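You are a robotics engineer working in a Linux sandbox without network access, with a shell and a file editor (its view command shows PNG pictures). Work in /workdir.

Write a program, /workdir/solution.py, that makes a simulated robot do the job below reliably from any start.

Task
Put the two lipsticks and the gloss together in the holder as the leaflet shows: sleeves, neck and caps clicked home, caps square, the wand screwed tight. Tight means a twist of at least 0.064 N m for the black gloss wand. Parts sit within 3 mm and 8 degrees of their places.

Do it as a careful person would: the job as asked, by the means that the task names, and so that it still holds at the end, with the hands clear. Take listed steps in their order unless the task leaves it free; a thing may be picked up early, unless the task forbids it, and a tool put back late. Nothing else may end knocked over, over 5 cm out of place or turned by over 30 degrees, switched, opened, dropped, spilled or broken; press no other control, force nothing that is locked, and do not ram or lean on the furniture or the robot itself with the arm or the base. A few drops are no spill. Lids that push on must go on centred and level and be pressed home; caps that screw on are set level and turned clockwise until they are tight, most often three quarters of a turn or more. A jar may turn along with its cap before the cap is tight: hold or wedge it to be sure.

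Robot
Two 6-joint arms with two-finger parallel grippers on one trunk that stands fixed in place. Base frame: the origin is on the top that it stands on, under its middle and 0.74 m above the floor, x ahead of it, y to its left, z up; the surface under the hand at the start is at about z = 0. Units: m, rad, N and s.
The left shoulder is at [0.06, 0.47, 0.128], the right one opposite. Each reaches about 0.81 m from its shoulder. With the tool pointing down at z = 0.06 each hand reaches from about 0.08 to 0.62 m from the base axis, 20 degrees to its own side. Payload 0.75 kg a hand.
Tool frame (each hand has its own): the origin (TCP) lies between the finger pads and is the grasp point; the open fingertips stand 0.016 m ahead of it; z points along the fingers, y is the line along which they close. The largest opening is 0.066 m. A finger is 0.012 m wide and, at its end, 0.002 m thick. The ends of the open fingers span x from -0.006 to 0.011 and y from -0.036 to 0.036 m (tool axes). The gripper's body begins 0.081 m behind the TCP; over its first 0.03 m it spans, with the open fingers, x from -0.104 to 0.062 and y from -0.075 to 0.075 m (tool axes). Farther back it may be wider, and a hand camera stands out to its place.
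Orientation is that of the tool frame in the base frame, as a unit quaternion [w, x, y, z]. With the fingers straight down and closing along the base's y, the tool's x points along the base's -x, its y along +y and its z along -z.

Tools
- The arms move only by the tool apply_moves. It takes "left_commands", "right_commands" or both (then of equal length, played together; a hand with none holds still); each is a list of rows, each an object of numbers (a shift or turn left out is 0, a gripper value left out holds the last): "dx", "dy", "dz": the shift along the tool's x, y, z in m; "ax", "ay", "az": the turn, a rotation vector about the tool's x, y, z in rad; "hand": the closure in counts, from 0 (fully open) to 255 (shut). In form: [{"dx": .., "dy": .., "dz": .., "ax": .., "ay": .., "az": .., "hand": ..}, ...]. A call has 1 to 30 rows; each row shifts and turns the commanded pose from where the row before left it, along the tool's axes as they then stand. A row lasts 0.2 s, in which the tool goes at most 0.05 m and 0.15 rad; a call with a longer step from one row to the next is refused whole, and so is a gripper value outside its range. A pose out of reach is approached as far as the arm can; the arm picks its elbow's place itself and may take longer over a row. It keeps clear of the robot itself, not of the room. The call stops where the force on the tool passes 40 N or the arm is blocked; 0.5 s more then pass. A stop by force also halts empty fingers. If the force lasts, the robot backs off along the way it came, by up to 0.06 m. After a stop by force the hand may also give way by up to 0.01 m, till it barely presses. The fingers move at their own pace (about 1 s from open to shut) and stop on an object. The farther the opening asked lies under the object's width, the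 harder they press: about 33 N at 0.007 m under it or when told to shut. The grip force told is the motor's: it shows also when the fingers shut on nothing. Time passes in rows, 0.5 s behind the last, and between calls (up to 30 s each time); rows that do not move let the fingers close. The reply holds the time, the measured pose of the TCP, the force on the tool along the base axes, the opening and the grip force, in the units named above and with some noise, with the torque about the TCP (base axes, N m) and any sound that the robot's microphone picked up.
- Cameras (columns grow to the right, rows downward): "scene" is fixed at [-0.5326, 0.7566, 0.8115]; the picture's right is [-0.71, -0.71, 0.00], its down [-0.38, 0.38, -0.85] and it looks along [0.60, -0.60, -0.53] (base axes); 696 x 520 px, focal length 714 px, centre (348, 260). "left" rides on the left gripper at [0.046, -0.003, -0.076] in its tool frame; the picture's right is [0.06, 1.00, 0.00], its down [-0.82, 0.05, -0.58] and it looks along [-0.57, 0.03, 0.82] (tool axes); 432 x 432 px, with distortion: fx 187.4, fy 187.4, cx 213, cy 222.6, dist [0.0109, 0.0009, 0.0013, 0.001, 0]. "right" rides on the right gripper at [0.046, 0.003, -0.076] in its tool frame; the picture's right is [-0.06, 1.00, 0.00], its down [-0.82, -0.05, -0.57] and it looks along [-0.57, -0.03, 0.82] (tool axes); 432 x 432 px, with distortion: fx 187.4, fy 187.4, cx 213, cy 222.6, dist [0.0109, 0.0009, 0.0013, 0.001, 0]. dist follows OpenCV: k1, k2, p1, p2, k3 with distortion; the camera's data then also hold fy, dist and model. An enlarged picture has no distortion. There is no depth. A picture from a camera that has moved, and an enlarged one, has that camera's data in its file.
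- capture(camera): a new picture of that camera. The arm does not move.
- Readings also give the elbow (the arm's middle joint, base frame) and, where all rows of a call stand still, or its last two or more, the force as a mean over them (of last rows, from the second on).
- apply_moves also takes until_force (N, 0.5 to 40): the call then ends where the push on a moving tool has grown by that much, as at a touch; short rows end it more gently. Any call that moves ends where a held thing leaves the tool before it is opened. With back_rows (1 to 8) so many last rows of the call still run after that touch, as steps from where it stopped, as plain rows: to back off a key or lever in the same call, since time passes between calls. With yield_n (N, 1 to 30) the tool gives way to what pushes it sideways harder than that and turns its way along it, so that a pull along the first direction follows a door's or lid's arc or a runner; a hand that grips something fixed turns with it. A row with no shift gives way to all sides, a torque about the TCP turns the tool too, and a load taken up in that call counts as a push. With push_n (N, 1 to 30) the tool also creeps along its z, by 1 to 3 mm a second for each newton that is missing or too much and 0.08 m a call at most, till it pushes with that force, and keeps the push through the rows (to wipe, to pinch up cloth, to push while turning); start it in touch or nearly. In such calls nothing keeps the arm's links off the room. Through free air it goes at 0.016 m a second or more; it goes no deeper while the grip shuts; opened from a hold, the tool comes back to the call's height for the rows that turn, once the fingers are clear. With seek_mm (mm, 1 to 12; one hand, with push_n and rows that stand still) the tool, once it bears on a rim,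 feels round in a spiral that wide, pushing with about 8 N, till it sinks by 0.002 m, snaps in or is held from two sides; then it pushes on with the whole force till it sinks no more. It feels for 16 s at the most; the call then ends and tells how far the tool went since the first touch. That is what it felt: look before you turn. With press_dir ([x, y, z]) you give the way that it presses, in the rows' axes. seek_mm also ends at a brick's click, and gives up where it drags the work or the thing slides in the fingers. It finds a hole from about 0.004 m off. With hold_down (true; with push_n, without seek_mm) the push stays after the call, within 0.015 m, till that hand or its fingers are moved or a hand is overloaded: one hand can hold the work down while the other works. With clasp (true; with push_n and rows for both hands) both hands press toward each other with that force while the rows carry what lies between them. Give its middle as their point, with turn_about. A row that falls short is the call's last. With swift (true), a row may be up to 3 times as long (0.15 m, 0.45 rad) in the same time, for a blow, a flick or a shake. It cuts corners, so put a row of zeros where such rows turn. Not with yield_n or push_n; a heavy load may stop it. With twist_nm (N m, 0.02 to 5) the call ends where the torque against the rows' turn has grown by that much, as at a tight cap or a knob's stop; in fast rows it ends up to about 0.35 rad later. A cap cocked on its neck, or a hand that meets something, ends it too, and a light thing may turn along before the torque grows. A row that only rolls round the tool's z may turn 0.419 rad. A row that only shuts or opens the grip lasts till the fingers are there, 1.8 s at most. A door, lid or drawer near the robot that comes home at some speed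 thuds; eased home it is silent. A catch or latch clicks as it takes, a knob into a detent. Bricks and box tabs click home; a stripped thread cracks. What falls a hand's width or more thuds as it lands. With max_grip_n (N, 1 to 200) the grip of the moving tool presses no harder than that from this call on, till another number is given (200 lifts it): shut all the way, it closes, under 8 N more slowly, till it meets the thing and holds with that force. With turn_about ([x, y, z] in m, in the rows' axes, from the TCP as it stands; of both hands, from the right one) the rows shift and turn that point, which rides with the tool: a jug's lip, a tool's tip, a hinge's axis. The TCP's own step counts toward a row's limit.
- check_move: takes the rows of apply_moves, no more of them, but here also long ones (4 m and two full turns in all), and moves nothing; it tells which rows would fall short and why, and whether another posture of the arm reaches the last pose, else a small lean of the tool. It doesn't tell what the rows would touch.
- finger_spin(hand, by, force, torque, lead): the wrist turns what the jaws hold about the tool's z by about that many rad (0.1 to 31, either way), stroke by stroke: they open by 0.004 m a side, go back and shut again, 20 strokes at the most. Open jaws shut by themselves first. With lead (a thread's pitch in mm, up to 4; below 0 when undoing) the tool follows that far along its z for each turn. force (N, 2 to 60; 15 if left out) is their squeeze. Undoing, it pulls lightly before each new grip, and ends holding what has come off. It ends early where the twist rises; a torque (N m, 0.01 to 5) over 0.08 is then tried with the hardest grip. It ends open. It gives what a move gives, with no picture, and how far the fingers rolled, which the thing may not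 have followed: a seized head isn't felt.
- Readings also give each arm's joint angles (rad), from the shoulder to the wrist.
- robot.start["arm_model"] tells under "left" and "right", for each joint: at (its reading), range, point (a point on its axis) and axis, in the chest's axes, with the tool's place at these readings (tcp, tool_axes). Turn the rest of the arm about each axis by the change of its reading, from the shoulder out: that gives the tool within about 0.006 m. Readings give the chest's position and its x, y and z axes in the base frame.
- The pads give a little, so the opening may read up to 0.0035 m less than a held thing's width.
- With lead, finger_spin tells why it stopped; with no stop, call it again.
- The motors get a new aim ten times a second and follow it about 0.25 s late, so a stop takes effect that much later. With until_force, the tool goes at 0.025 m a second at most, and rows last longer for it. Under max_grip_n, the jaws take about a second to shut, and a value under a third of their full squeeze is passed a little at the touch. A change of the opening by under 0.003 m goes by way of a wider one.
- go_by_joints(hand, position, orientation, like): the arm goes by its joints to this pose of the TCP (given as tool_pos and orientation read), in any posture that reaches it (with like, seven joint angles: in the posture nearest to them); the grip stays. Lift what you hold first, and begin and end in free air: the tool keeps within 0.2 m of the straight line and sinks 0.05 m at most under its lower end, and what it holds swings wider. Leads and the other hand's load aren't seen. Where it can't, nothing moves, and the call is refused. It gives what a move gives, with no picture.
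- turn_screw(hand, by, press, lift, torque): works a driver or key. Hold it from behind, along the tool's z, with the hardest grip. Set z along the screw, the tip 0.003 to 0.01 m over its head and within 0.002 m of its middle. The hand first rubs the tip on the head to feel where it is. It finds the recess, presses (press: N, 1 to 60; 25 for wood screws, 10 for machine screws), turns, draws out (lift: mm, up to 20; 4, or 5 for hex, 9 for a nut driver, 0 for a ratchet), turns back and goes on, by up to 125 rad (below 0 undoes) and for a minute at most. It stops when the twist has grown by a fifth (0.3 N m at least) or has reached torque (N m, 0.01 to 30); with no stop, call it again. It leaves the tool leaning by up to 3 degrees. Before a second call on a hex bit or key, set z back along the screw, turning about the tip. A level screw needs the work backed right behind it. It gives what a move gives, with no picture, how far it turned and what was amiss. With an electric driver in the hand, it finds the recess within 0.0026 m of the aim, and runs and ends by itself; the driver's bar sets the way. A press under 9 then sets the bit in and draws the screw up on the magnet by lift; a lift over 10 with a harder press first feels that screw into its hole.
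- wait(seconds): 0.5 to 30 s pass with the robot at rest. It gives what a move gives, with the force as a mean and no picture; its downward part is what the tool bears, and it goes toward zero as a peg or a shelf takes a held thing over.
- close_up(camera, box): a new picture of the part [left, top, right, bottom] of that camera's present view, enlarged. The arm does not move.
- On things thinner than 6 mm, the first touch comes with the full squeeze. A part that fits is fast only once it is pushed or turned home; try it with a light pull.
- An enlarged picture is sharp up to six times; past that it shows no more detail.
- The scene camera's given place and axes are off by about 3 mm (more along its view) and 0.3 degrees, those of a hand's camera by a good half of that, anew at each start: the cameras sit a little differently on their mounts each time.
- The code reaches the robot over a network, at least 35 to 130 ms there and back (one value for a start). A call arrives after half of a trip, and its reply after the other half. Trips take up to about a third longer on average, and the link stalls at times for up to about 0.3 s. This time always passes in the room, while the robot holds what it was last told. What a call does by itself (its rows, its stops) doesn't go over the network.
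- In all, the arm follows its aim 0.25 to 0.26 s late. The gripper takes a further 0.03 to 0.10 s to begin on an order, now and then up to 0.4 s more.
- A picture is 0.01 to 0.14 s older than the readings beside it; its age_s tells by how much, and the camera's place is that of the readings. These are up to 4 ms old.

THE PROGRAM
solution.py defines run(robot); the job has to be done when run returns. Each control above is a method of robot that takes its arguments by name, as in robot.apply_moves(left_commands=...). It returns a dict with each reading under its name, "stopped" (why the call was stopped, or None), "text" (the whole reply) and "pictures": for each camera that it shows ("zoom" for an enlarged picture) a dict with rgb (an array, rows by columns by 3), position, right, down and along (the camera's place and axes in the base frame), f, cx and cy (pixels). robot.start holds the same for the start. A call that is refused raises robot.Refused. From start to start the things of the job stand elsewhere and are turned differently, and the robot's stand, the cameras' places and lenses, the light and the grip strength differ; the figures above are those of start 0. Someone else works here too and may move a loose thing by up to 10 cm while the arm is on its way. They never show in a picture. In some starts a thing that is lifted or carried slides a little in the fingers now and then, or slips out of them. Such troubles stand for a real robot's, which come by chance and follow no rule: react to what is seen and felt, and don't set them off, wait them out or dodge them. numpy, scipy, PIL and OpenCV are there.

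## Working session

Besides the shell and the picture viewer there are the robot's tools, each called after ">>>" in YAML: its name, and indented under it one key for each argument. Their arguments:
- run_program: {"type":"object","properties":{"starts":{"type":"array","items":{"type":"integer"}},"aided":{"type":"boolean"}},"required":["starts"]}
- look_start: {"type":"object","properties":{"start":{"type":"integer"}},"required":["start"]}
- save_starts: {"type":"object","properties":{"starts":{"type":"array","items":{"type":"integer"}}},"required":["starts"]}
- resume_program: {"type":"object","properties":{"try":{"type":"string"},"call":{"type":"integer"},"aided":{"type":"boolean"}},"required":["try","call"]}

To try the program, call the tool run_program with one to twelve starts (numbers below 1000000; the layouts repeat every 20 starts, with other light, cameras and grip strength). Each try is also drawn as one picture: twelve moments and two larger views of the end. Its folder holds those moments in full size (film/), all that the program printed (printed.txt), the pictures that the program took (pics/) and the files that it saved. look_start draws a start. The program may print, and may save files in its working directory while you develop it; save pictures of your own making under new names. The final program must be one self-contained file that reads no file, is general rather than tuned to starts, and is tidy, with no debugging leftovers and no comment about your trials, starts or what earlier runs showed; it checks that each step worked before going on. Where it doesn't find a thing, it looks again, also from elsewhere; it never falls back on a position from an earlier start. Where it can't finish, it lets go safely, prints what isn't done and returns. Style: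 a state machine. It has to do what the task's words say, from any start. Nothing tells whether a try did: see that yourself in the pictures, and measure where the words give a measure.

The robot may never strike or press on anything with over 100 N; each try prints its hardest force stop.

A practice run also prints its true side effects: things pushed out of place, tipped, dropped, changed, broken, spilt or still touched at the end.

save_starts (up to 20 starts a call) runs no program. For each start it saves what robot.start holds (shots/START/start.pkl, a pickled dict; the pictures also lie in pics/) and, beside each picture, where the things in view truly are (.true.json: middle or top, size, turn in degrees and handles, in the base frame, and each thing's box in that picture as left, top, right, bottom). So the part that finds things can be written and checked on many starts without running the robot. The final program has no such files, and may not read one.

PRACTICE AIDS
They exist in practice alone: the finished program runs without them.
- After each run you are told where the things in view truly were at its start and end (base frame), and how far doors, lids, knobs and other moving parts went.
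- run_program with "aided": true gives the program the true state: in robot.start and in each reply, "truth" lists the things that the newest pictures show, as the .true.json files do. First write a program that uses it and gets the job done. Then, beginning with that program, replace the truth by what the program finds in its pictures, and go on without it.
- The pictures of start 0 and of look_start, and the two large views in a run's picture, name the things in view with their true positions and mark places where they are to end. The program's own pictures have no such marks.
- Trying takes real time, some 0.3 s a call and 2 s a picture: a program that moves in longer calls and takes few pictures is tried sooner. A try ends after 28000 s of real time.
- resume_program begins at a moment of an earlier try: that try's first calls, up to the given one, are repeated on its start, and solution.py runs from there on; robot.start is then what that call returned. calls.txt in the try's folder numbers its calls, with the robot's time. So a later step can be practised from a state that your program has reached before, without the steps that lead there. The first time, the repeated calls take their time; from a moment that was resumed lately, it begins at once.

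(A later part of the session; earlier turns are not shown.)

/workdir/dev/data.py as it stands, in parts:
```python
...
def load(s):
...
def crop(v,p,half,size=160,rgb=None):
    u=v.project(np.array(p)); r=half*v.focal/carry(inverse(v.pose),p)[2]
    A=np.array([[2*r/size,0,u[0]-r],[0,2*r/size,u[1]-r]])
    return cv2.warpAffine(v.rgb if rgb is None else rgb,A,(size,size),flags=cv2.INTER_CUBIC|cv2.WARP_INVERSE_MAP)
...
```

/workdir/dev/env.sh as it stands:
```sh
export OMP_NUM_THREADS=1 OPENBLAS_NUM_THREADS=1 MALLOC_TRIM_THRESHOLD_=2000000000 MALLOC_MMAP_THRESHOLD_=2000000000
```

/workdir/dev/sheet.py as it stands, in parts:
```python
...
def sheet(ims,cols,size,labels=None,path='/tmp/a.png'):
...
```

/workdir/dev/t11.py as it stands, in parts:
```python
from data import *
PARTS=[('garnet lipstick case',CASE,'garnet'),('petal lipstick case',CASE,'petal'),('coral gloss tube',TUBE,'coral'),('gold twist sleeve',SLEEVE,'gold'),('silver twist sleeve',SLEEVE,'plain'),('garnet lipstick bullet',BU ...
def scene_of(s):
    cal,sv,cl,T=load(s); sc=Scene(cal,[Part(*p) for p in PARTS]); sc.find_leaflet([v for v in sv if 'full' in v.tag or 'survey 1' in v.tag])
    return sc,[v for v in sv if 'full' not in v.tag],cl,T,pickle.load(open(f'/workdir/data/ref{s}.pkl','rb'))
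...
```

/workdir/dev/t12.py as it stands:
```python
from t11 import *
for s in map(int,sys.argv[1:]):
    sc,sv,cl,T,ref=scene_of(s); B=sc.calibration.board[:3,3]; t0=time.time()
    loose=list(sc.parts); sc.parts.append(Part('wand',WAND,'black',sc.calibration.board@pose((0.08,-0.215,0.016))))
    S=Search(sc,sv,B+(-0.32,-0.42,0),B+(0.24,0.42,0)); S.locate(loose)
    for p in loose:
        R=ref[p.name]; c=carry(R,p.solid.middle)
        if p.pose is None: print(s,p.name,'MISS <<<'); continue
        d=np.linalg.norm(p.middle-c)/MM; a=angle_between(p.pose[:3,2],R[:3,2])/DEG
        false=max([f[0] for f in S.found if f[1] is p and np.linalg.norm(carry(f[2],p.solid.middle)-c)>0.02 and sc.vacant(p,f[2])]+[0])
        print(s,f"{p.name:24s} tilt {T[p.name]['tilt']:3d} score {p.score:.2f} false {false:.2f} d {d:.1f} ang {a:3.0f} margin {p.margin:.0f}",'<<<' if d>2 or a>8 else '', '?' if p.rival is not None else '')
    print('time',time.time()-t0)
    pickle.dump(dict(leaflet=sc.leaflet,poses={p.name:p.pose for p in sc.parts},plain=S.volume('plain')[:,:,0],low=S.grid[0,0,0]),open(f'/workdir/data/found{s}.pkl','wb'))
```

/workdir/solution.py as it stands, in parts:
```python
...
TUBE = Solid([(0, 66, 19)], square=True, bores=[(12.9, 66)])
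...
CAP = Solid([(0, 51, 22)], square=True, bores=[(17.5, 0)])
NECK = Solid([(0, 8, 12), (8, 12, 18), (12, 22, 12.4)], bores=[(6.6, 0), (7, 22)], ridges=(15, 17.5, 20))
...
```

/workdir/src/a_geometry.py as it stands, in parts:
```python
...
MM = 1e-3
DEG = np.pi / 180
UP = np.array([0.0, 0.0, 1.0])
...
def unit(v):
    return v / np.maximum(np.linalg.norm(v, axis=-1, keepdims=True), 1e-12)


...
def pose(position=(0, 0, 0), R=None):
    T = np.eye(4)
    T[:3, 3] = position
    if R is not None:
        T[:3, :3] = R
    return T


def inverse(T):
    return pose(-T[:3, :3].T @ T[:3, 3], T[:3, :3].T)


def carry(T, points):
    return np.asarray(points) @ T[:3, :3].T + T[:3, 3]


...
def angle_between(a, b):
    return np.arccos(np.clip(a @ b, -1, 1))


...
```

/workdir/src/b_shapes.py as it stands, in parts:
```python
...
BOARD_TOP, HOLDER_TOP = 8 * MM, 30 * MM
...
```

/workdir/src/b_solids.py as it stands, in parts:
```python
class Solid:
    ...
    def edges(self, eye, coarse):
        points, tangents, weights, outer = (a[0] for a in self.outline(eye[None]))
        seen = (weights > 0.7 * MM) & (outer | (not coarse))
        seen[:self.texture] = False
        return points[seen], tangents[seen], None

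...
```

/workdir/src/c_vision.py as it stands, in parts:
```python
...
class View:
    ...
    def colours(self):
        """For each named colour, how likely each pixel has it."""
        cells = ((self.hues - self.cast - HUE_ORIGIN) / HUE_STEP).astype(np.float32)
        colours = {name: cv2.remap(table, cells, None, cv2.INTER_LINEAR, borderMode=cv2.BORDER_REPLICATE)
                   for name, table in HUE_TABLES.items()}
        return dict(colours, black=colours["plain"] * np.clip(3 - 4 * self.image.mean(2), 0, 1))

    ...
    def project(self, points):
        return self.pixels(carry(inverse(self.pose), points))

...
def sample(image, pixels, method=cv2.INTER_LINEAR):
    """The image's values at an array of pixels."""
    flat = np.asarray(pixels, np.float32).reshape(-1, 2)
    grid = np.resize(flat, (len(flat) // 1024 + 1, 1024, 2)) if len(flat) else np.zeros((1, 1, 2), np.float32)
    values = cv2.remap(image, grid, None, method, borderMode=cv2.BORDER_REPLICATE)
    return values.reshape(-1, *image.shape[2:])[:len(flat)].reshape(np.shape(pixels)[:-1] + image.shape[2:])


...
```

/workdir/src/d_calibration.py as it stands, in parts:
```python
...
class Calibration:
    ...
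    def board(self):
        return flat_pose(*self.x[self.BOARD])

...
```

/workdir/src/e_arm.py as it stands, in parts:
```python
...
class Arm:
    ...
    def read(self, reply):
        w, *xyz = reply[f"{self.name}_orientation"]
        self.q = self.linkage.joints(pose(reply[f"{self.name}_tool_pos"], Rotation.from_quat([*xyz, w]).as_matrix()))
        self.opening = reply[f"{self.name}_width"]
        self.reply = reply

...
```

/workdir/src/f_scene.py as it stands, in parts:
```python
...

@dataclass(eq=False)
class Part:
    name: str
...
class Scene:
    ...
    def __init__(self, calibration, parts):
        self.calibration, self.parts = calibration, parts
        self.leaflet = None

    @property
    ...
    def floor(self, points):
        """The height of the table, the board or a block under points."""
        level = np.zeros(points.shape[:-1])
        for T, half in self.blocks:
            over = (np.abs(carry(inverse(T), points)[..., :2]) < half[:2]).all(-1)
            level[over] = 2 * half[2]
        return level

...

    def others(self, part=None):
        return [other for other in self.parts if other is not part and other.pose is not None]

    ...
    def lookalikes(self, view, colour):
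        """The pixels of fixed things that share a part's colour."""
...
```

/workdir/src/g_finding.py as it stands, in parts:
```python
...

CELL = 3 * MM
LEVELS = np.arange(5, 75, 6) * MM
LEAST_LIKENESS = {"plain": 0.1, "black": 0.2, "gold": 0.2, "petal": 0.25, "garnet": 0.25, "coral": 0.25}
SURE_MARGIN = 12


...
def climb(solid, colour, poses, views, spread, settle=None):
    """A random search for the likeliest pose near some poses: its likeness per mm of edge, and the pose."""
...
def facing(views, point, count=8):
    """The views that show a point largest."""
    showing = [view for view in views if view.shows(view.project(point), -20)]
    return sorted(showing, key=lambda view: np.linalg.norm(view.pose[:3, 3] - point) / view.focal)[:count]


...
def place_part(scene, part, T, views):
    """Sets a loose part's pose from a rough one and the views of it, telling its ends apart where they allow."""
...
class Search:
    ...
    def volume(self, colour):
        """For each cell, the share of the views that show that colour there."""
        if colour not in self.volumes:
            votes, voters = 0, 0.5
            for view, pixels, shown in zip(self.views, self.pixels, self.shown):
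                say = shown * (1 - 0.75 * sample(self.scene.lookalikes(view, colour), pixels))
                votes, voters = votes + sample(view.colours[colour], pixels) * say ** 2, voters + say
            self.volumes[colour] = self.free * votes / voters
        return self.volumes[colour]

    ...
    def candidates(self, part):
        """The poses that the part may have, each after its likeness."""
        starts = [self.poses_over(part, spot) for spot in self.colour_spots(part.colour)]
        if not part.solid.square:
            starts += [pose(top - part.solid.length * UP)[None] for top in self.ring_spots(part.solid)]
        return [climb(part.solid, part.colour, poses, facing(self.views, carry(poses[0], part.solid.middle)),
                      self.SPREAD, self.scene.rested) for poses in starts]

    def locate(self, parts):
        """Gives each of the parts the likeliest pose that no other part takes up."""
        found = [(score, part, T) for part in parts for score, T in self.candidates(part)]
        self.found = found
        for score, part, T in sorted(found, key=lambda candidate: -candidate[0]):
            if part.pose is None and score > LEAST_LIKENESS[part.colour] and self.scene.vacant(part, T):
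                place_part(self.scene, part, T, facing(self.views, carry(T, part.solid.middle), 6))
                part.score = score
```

```bash
cd /workdir/dev; . ./env.sh; cat > t14.py <<'E'
from t11 import *
ims=[];lab=[]
for s,n in ((200,'silver'),(206,'petal lipstick bullet'),(210,'silver'),(214,'silver'),(205,'silver'),(219,'silver')):
    sc,sv,cl,T,ref=scene_of(s); F=pickle.load(open(f'/workdir/data/found{s}.pkl','rb')); p=[p for p in sc.parts if n in p.name][0]; P=F['poses'][p.name]; c=carry(P,p.solid.middle)
    print(s,carry(inverse(sc.calibration.board),c))
    for v in facing(sv,c,4):
        im=v.rgb.copy()
        for u in v.project(carry(P,p.solid.edges(carry(inverse(P),v.pose[:3,3]),False)[0])): cv2.circle(im,tuple(u.round().astype(int)),0,(0,255,0),-1)
        ims.append(crop(v,c,0.05,200,im)); lab.append(s)
sheet(ims,8,200,lab)
for s in (202,209,217):
    sc,sv,cl,T,ref=scene_of(s); F=pickle.load(open(f'/workdir/data/found{s}.pkl','rb'))
    for p in sc.parts: print(s,p.name,(carry(F['poses'][p.name],p.solid.length/2*UP)-T[p.name]['centre'])/MM,(carry(ref[p.name],p.solid.length/2*UP)-T[p.name]['centre'])/MM) if p.solid in (CAP,TUBE) else 0
E
python3 t14.py
```

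```text
200 [-0.167  0.415  0.016]
206 [-0.036 -0.005  0.036]
210 [ 0.038 -0.423  0.013]
214 [-0.211 -0.403  0.008]
205 [-0.169  0.412  0.023]
219 [-0.218  0.41   0.019]
202 coral gloss tube [-0.019  0.091 -0.021] [ 1.146  0.257 -2.013]
202 garnet lipstick cap [ 0.084  0.037 -0.444] [ 0.114  0.008 -0.492]
202 petal lipstick cap [-0.122 -0.215 -0.325] [-0.143 -0.259  0.463]
209 coral gloss tube [-0.251  0.136  0.096] [-0.234  0.182  0.646]
209 garnet lipstick cap [ 0.012 -0.082 -0.395] [ 1.408 -0.523 -2.227]
209 petal lipstick cap [ 0.127  0.063 -0.407] [0.352 0.479 1.982]
217 coral gloss tube [ 0.789  0.036 -0.012] [ 1.959  0.202 -0.4  ]
217 garnet lipstick cap [-0.233 -0.107 -0.358] [-0.504  0.272  2.024]
217 petal lipstick cap [ 0.038  0.038 -0.501] [ 0.005  0.029 -0.492]
```

View /tmp/a.png

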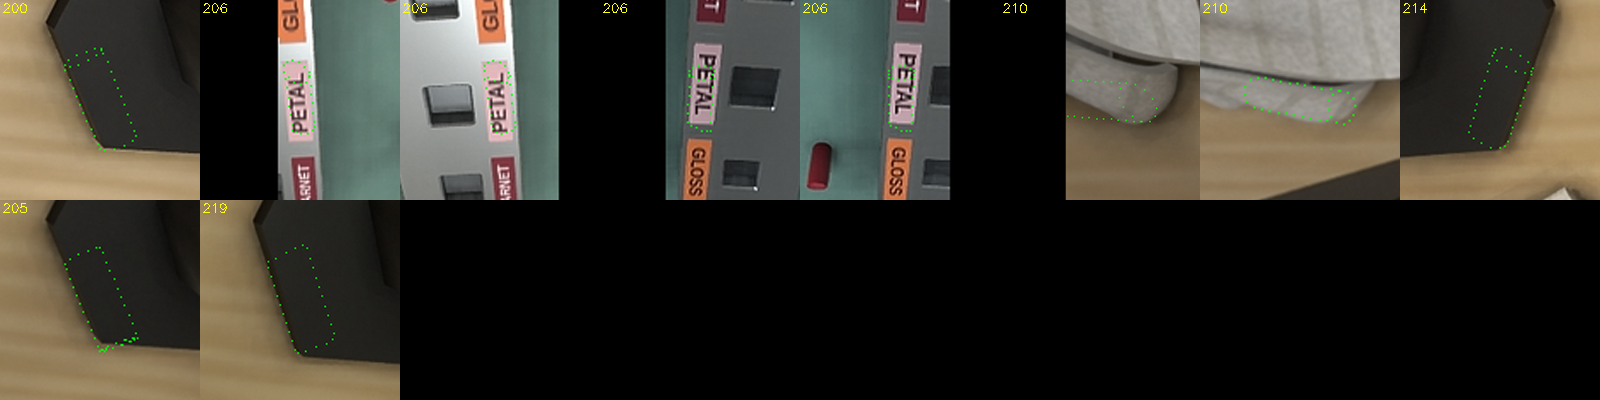

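```bash
cd /workdir; python3 - <<'E'
s=open('src/g_finding.py').read()
s=s.replace('''                say = shown * (1 - 0.75 * sample(self.scene.lookalikes(view, colour), pixels))
                votes, voters = votes + sample(view.colours[colour], pixels) * say ** 2, voters + say
''','''                fixed = self.scene.lookalikes(view, colour)
                view.colours[colour][fixed > 0] = 0
                votes += shown * sample(view.colours[colour], pixels)
                voters += shown * (1 - 0.75 * sample(fixed, pixels))
''')
s=s.replace('''        found = [(score, part, T) for part in parts for score, T in self.candidates(part)]
''','''        found = [(score - self.oddness(part, T), part, T) for part in parts for score, T in self.candidates(part)]
''')
s=s.replace('''    def locate(self, parts):''','''    def oddness(self, part, T):
        """What to take off the likeness of a pose on a block or on clutter, which can mimic a part."""
        core = carry(T, part.solid.core)
        on_clutter = part.colour in ("plain", "black") and self.scene.clutter_gap(core).mean() < 6 * MM
        return 0.2 * (self.scene.floor(core).mean() > 2 * BOARD_TOP) + 0.25 * on_clutter

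    def map_clutter(self):
        """Notes the large things beside the board: the cloth and the robot's own feet."""
        large = ndimage.grey_opening(ndimage.median_filter(self.volume("plain")[:, :, 0], 3), 9) > 0.35
        large[0, 0] = True
        gaps = ndimage.distance_transform_edt(~large) - ndimage.distance_transform_edt(large)
        self.scene.clutter = self.grid[0, 0, 0, :2], gaps * CELL

    def locate(self, parts):''')
s=s.replace("CELL = 3 * MM\n","")
open('src/g_finding.py','w').write(s)
s=open('src/f_scene.py').read()
s=s.replace("@dataclass(eq=False)\nclass Part","CELL = 3 * MM\n\n\n@dataclass(eq=False)\nclass Part")
s=s.replace("        self.leaflet = None\n","        self.leaflet = self.clutter = None\n")
s=s.replace('''    def others(self''','''    def clutter_gap(self, points):
        """How far points lie, seen from above, from the large things beside the board."""
        corner, gaps = self.clutter
        return sample(gaps, (points[..., 1::-1] - corner[::-1]) / CELL)

    def others(self''')
open('src/f_scene.py','w').write(s)
s=open('dev/t12.py').read()
s=s.replace("S.locate(loose)","S.map_clutter(); S.locate(loose)").replace("plain=S.volume('plain')[:,:,0],low=S.grid[0,0,0]","clutter=sc.clutter")
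s=s.replace("d=np.linalg.norm(p.middle-c)/MM","d=np.linalg.norm(carry(p.pose,p.solid.length/2*UP)-T[p.name]['centre'])/MM").replace("d>2 or a>8","d>2 or 8<a<170")
open('dev/t12.py','w').write(s)
E
cat > dev/t15.py <<'E'
from t11 import *
for s in map(int,sys.argv[1:]):
    sc,sv,cl,T,ref=scene_of(s)
    for p in sc.parts:
        if T[p.name]['tilt']<5 and p.solid is not NECK: continue
        R=ref[p.name]; out=[]
        for v in [v for v in cl if v.tag=='close '+p.name]:
            _,P=climb(p.solid,p.colour,R[None],[v],np.r_[[1.5*MM]*3,2*DEG,2*DEG,3*DEG],sc.rested)
            place_part(sc,p,P,[v]); out.append('%4.0f (%3.0f, sight %3.0f)'%(p.margin,angle_between(p.pose[:3,2],R[:3,2])/DEG,angle_between(unit(v.pose[:3,3]-p.middle),R[:3,2])/DEG))
        print(s,f'{p.name:24s}',T[p.name]['tilt'],*out)
E
cd dev; . ./env.sh; (python3 t15.py $(seq 200 2 219) > /tmp/r1.txt & python3 t15.py $(seq 201 2 219) > /tmp/r2.txt; wait); cat /tmp/r1.txt /tmp/r2.txt | sort -k2,5
```

```text
201 coral gloss tube         90    0 (180, sight  83)    3 (  0, sight 126)   11 (  0, sight  54)
203 coral gloss tube         90    0 (180, sight  85)   13 (  0, sight  59)    4 (  0, sight 129)
214 coral gloss tube         90    0 (180, sight  84)    3 (  0, sight 130)   10 (  0, sight  51)
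200 garnet lipstick bullet   90   23 (  1, sight  90)   24 (  1, sight  98)    5 (  2, sight 128)
215 garnet lipstick bullet   90   19 (  1, sight  85)   23 (  0, sight  61)   13 (  0, sight 127)
219 garnet lipstick cap      66    0 (  1, sight  86)    5 (178, sight  68)   15 (  0, sight 113)
205 garnet lipstick cap      90   10 (177, sight  81)   18 (  1, sight 115)    2 (179, sight  66)
207 garnet lipstick cap      90    0 (  1, sight  94)   22 (178, sight  49)    0 (179, sight 120)
203 garnet lipstick case     31   23 (  1, sight  24)   21 (  2, sight  25)   19 (  2, sight  70)
212 garnet lipstick case     90   12 (  0, sight  83)    9 (  1, sight 122)   14 (  0, sight  49)
215 garnet lipstick case     90    4 (  0, sight  75)    7 (179, sight  97)    8 (179, sight  46)
203 petal lipstick bullet    90   19 (  2, sight  85)    6 (  2, sight  46)    2 (178, sight 130)
214 petal lipstick cap       77    0 (179, sight  94)   11 (  2, sight 114)    0 (  3, sight  82)
218 petal lipstick case      23   32 (  2, sight  23)   32 (  5, sight  22)   30 (  1, sight  68)
204 petal lipstick case      90    8 (  2, sight  86)    6 (  2, sight 130)   18 (  2, sight  47)
207 petal lipstick case      90    0 (179, sight  94)    6 (179, sight  51)   16 (179, sight 132)
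201 silver twist sleeve      90    0 (179, sight  86)    6 (179, sight 132)   11 (  1, sight  45)
212 silver twist sleeve      90    0 (  1, sight  88)   11 (179, sight 132)   11 (  1, sight  52)
200 white wiper neck         0   22 (  1, sight  11)
201 white wiper neck         0   20 (  3, sight   9)
202 white wiper neck         0   20 (  2, sight  10)
203 white wiper neck         0   19 (  4, sight  10)
204 white wiper neck         0   24 (  5, sight   9)
205 white wiper neck         0   21 (  2, sight  10)
207 white wiper neck         0    0 (  2, sight  17)
208 white wiper neck         0   21 (  2, sight  11)
209 white wiper neck         0    9 (  2, sight  16)
210 white wiper neck         0    1 (177, sight  15)
211 white wiper neck         0   24 (  4, sight   8)
212 white wiper neck         0   21 (  3, sight  12)
213 white wiper neck         0   18 (  2, sight  12)
214 white wiper neck         0   24 (  2, sight  13)
217 white wiper neck         0   16 (  2, sight  11)
218 white wiper neck         0   23 (  1, sight  13)
219 white wiper neck         0   19 (  2, sight  11)
206 white wiper neck         105   53 (  1, sight 101)   36 (  1, sight  67)   11 (  1, sight 147)
215 white wiper neck         105   59 (  0, sight  87)   50 (  1, sight  94)   44 (  0, sight  94)
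216 white wiper neck         105   24 (  1, sight 111)   21 (  1, sight 135)   21 (  1, sight  66)
```

```bash
cd /workdir; ls -la . src dev data | head -150; wc -l src/*.py; cat mk.sh; cat dev/env.sh
```

```text
.:
total 132
drwxr-xr-x 10 agent agent  4096 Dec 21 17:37 .
drwxr-xr-x 22 root  root   4096 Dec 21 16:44 ..
drwxr-xr-x  2 agent agent  4096 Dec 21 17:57 __pycache__
drwxr-xr-x  2 agent agent  4096 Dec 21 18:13 data
drwxr-xr-x  2 agent agent  4096 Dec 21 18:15 dev
-rwxr-xr-x  1 agent agent   229 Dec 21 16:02 mk.sh
drwxr-xr-x  2 agent agent  4096 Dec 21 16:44 pics
drwxr-xr-x 45 agent agent  4096 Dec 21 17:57 runs
drwxr-xr-x 22 agent agent  4096 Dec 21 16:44 shots
-rw-r--r--  1 agent agent 57916 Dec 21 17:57 solution.py
drwxr-xr-x  2 agent agent  4096 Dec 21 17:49 src
drwxr-xr-x  3 agent agent  4096 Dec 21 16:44 start0
-rw-r--r--  1 agent agent 25888 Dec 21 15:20 truth_all.txt

data:
total 219760
drwxr-xr-x  2 agent agent     4096 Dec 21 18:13 .
drwxr-xr-x 10 agent agent     4096 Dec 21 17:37 ..
-rw-r--r--  1 agent agent 11030026 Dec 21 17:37 200.pkl
-rw-r--r--  1 agent agent 10784122 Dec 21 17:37 201.pkl
-rw-r--r--  1 agent agent 10503826 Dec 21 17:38 202.pkl
-rw-r--r--  1 agent agent 12193344 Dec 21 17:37 203.pkl
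-rw-r--r--  1 agent agent 10859632 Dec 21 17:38 204.pkl
-rw-r--r--  1 agent agent 10516464 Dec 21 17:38 205.pkl
-rw-r--r--  1 agent agent 11467940 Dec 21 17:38 206.pkl
-rw-r--r--  1 agent agent 11086991 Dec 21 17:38 207.pkl
-rw-r--r--  1 agent agent 10202157 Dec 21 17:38 208.pkl
-rw-r--r--  1 agent agent 10218957 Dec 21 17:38 209.pkl
-rw-r--r--  1 agent agent 10118268 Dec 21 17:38 210.pkl
-rw-r--r--  1 agent agent 10257101 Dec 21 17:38 211.pkl
-rw-r--r--  1 agent agent 10986469 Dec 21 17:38 212.pkl
-rw-r--r--  1 agent agent 10591246 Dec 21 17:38 213.pkl
-rw-r--r--  1 agent agent 11515773 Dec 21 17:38 214.pkl
-rw-r--r--  1 agent agent 11405096 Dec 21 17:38 215.pkl
-rw-r--r--  1 agent agent 10971466 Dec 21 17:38 216.pkl
-rw-r--r--  1 agent agent 10145565 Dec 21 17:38 217.pkl
-rw-r--r--  1 agent agent 10824684 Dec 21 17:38 218.pkl
-rw-r--r--  1 agent agent 10793490 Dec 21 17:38 219.pkl
-rw-r--r--  1 agent agent   421281 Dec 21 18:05 found200.pkl
-rw-r--r--  1 agent agent   421281 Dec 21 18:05 found201.pkl
-rw-r--r--  1 agent agent   421281 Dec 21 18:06 found202.pkl
-rw-r--r--  1 agent agent   421281 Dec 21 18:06 found203.pkl
-rw-r--r--  1 agent agent   421281 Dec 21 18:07 found204.pkl
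-rw-r--r--  1 agent agent   421281 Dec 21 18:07 found205.pkl
-rw-r--r--  1 agent agent   421281 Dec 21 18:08 found206.pkl
-rw-r--r--  1 agent agent   421281 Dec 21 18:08 found207.pkl
-rw-r--r--  1 agent agent   421281 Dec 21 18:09 found208.pkl
-rw-r--r--  1 agent agent   421281 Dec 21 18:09 found209.pkl
-rw-r--r--  1 agent agent   421281 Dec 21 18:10 found210.pkl
-rw-r--r--  1 agent agent   421281 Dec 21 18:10 found211.pkl
-rw-r--r--  1 agent agent   421281 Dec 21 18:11 found212.pkl
-rw-r--r--  1 agent agent   421281 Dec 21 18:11 found213.pkl
-rw-r--r--  1 agent agent   421281 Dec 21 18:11 found214.pkl
-rw-r--r--  1 agent agent   421281 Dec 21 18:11 found215.pkl
-rw-r--r--  1 agent agent   421281 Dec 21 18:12 found216.pkl
-rw-r--r--  1 agent agent   421281 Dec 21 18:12 found217.pkl
-rw-r--r--  1 agent agent   421281 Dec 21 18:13 found218.pkl
-rw-r--r--  1 agent agent   421281 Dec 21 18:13 found219.pkl
-rw-r--r--  1 agent agent     2118 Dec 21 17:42 ref200.pkl
-rw-r--r--  1 agent agent     2118 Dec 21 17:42 ref201.pkl
-rw-r--r--  1 agent agent     2118 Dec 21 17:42 ref202.pkl
-rw-r--r--  1 agent agent     2118 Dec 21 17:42 ref203.pkl
-rw-r--r--  1 agent agent     2118 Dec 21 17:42 ref204.pkl
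-rw-r--r--  1 agent agent     2118 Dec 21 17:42 ref205.pkl
-rw-r--r--  1 agent agent     2118 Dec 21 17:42 ref206.pkl
-rw-r--r--  1 agent agent     2118 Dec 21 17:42 ref207.pkl
-rw-r--r--  1 agent agent     2118 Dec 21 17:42 ref208.pkl
-rw-r--r--  1 agent agent     2118 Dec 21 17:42 ref209.pkl
-rw-r--r--  1 agent agent     2118 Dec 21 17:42 ref210.pkl
-rw-r--r--  1 agent agent     2118 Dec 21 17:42 ref211.pkl
-rw-r--r--  1 agent agent     2118 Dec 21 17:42 ref212.pkl
-rw-r--r--  1 agent agent     2118 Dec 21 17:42 ref213.pkl
-rw-r--r--  1 agent agent     2118 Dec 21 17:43 ref214.pkl
-rw-r--r--  1 agent agent     2118 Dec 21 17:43 ref215.pkl
-rw-r--r--  1 agent agent     2118 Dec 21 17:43 ref216.pkl
-rw-r--r--  1 agent agent     2118 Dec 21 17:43 ref217.pkl
-rw-r--r--  1 agent agent     2118 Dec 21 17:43 ref218.pkl
-rw-r--r--  1 agent agent     2118 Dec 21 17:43 ref219.pkl

dev:
total 192
drwxr-xr-x  2 agent agent  4096 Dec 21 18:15 .
drwxr-xr-x 10 agent agent  4096 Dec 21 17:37 ..
-rw-r--r--  1 agent agent   551 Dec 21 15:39 an1.py
-rw-r--r--  1 agent agent  2135 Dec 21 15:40 an2.py
-rw-r--r--  1 agent agent  1278 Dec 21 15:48 an3.py
-rw-r--r--  1 agent agent  2122 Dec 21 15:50 an4.py
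-rw-r--r--  1 agent agent  2279 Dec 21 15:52 an5.py
-rw-r--r--  1 agent agent  3423 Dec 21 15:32 base0.py
-rw-r--r--  1 agent agent 20293 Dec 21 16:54 blob.py
-rw-r--r--  1 agent agent  2513 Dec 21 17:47 data.py
-rw-r--r--  1 agent agent   116 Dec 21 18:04 env.sh
-rw-r--r--  1 agent agent   852 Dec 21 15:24 ex1.py
-rw-r--r--  1 agent agent  3490 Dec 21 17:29 ex10.py
-rw-r--r--  1 agent agent  2115 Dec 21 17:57 ex11.py
-rw-r--r--  1 agent agent   705 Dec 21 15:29 ex2.py
-rw-r--r--  1 agent agent  1300 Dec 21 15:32 ex3.py
-rw-r--r--  1 agent agent  1351 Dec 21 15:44 ex4.py
-rw-r--r--  1 agent agent  1020 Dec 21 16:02 ex5.py
-rw-r--r--  1 agent agent  2020 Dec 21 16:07 ex6.py
-rw-r--r--  1 agent agent   788 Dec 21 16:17 ex7.py
-rw-r--r--  1 agent agent   870 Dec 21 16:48 ex8.py
-rw-r--r--  1 agent agent  1660 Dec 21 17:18 ex9.py
-rw-r--r--  1 agent agent   631 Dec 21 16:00 lib.py
-rw-r--r--  1 agent agent   415 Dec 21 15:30 rect.py
-rw-r--r--  1 agent agent   545 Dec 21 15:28 sheet.py
-rw-r--r--  1 agent agent  1006 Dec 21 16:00 t1.py
-rw-r--r--  1 agent agent   371 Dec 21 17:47 t10.py
-rw-r--r--  1 agent agent  1293 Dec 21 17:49 t11.py
-rw-r--r--  1 agent agent  1113 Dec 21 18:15 t12.py
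-rw-r--r--  1 agent agent   645 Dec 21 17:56 t13.py
-rw-r--r--  1 agent agent   984 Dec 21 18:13 t14.py
-rw-r--r--  1 agent agent   596 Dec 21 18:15 t15.py
-rw-r--r--  1 agent agent   532 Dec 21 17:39 t2.py
-rw-r--r--  1 agent agent   431 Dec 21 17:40 t3.py
-rw-r--r--  1 agent agent  2878 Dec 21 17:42 t4.py
-rw-r--r--  1 agent agent   862 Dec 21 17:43 t5.py
-rw-r--r--  1 agent agent  1820 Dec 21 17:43 t6.py
-rw-r--r--  1 agent agent  1251 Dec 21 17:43 t7.py
-rw-r--r--  1 agent agent   586 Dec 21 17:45 t8.py
-rw-r--r--  1 agent agent  2199 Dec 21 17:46 t9.py
-rw-r--r--  1 agent agent  7254 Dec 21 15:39 vis0.py
-rw-r--r--  1 agent agent  6466 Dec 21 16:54 xbase.py

src:
total 80
drwxr-xr-x  2 agent agent  4096 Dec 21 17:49 .
drwxr-xr-x 10 agent agent  4096 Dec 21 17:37 ..
-rw-r--r--  1 agent agent  5834 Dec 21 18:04 a_geometry.py
-rw-r--r--  1 agent agent  4324 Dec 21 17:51 b_shapes.py
-rw-r--r--  1 agent agent  7625 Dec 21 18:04 b_solids.py
-rw-r--r--  1 agent agent 10369 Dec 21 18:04 c_vision.py
-rw-r--r--  1 agent agent  4355 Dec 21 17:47 d_calibration.py
-rw-r--r--  1 agent agent  5873 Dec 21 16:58 e_arm.py
-rw-r--r--  1 agent agent  5050 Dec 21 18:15 f_scene.py
-rw-r--r--  1 agent agent 11470 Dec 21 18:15 g_finding.py
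  170 src/a_geometry.py
   93 src/b_shapes.py
  136 src/b_solids.py
  214 src/c_vision.py
   97 src/d_calibration.py
  131 src/e_arm.py
  113 src/f_scene.py
  212 src/g_finding.py
 1166 total
#!/bin/bash
# mk.sh [experiment files]: builds solution.py
cd /workdir
if [ $# -eq 0 ]; then cat src/[a-z]_*.py > solution.py; else cat src/[a-y]_*.py "$@" > solution.py; fi
python3 -m py_compile solution.py && wc -l solution.py
export OMP_NUM_THREADS=1 OPENBLAS_NUM_THREADS=1 MALLOC_TRIM_THRESHOLD_=2000000000 MALLOC_MMAP_THRESHOLD_=2000000000
```

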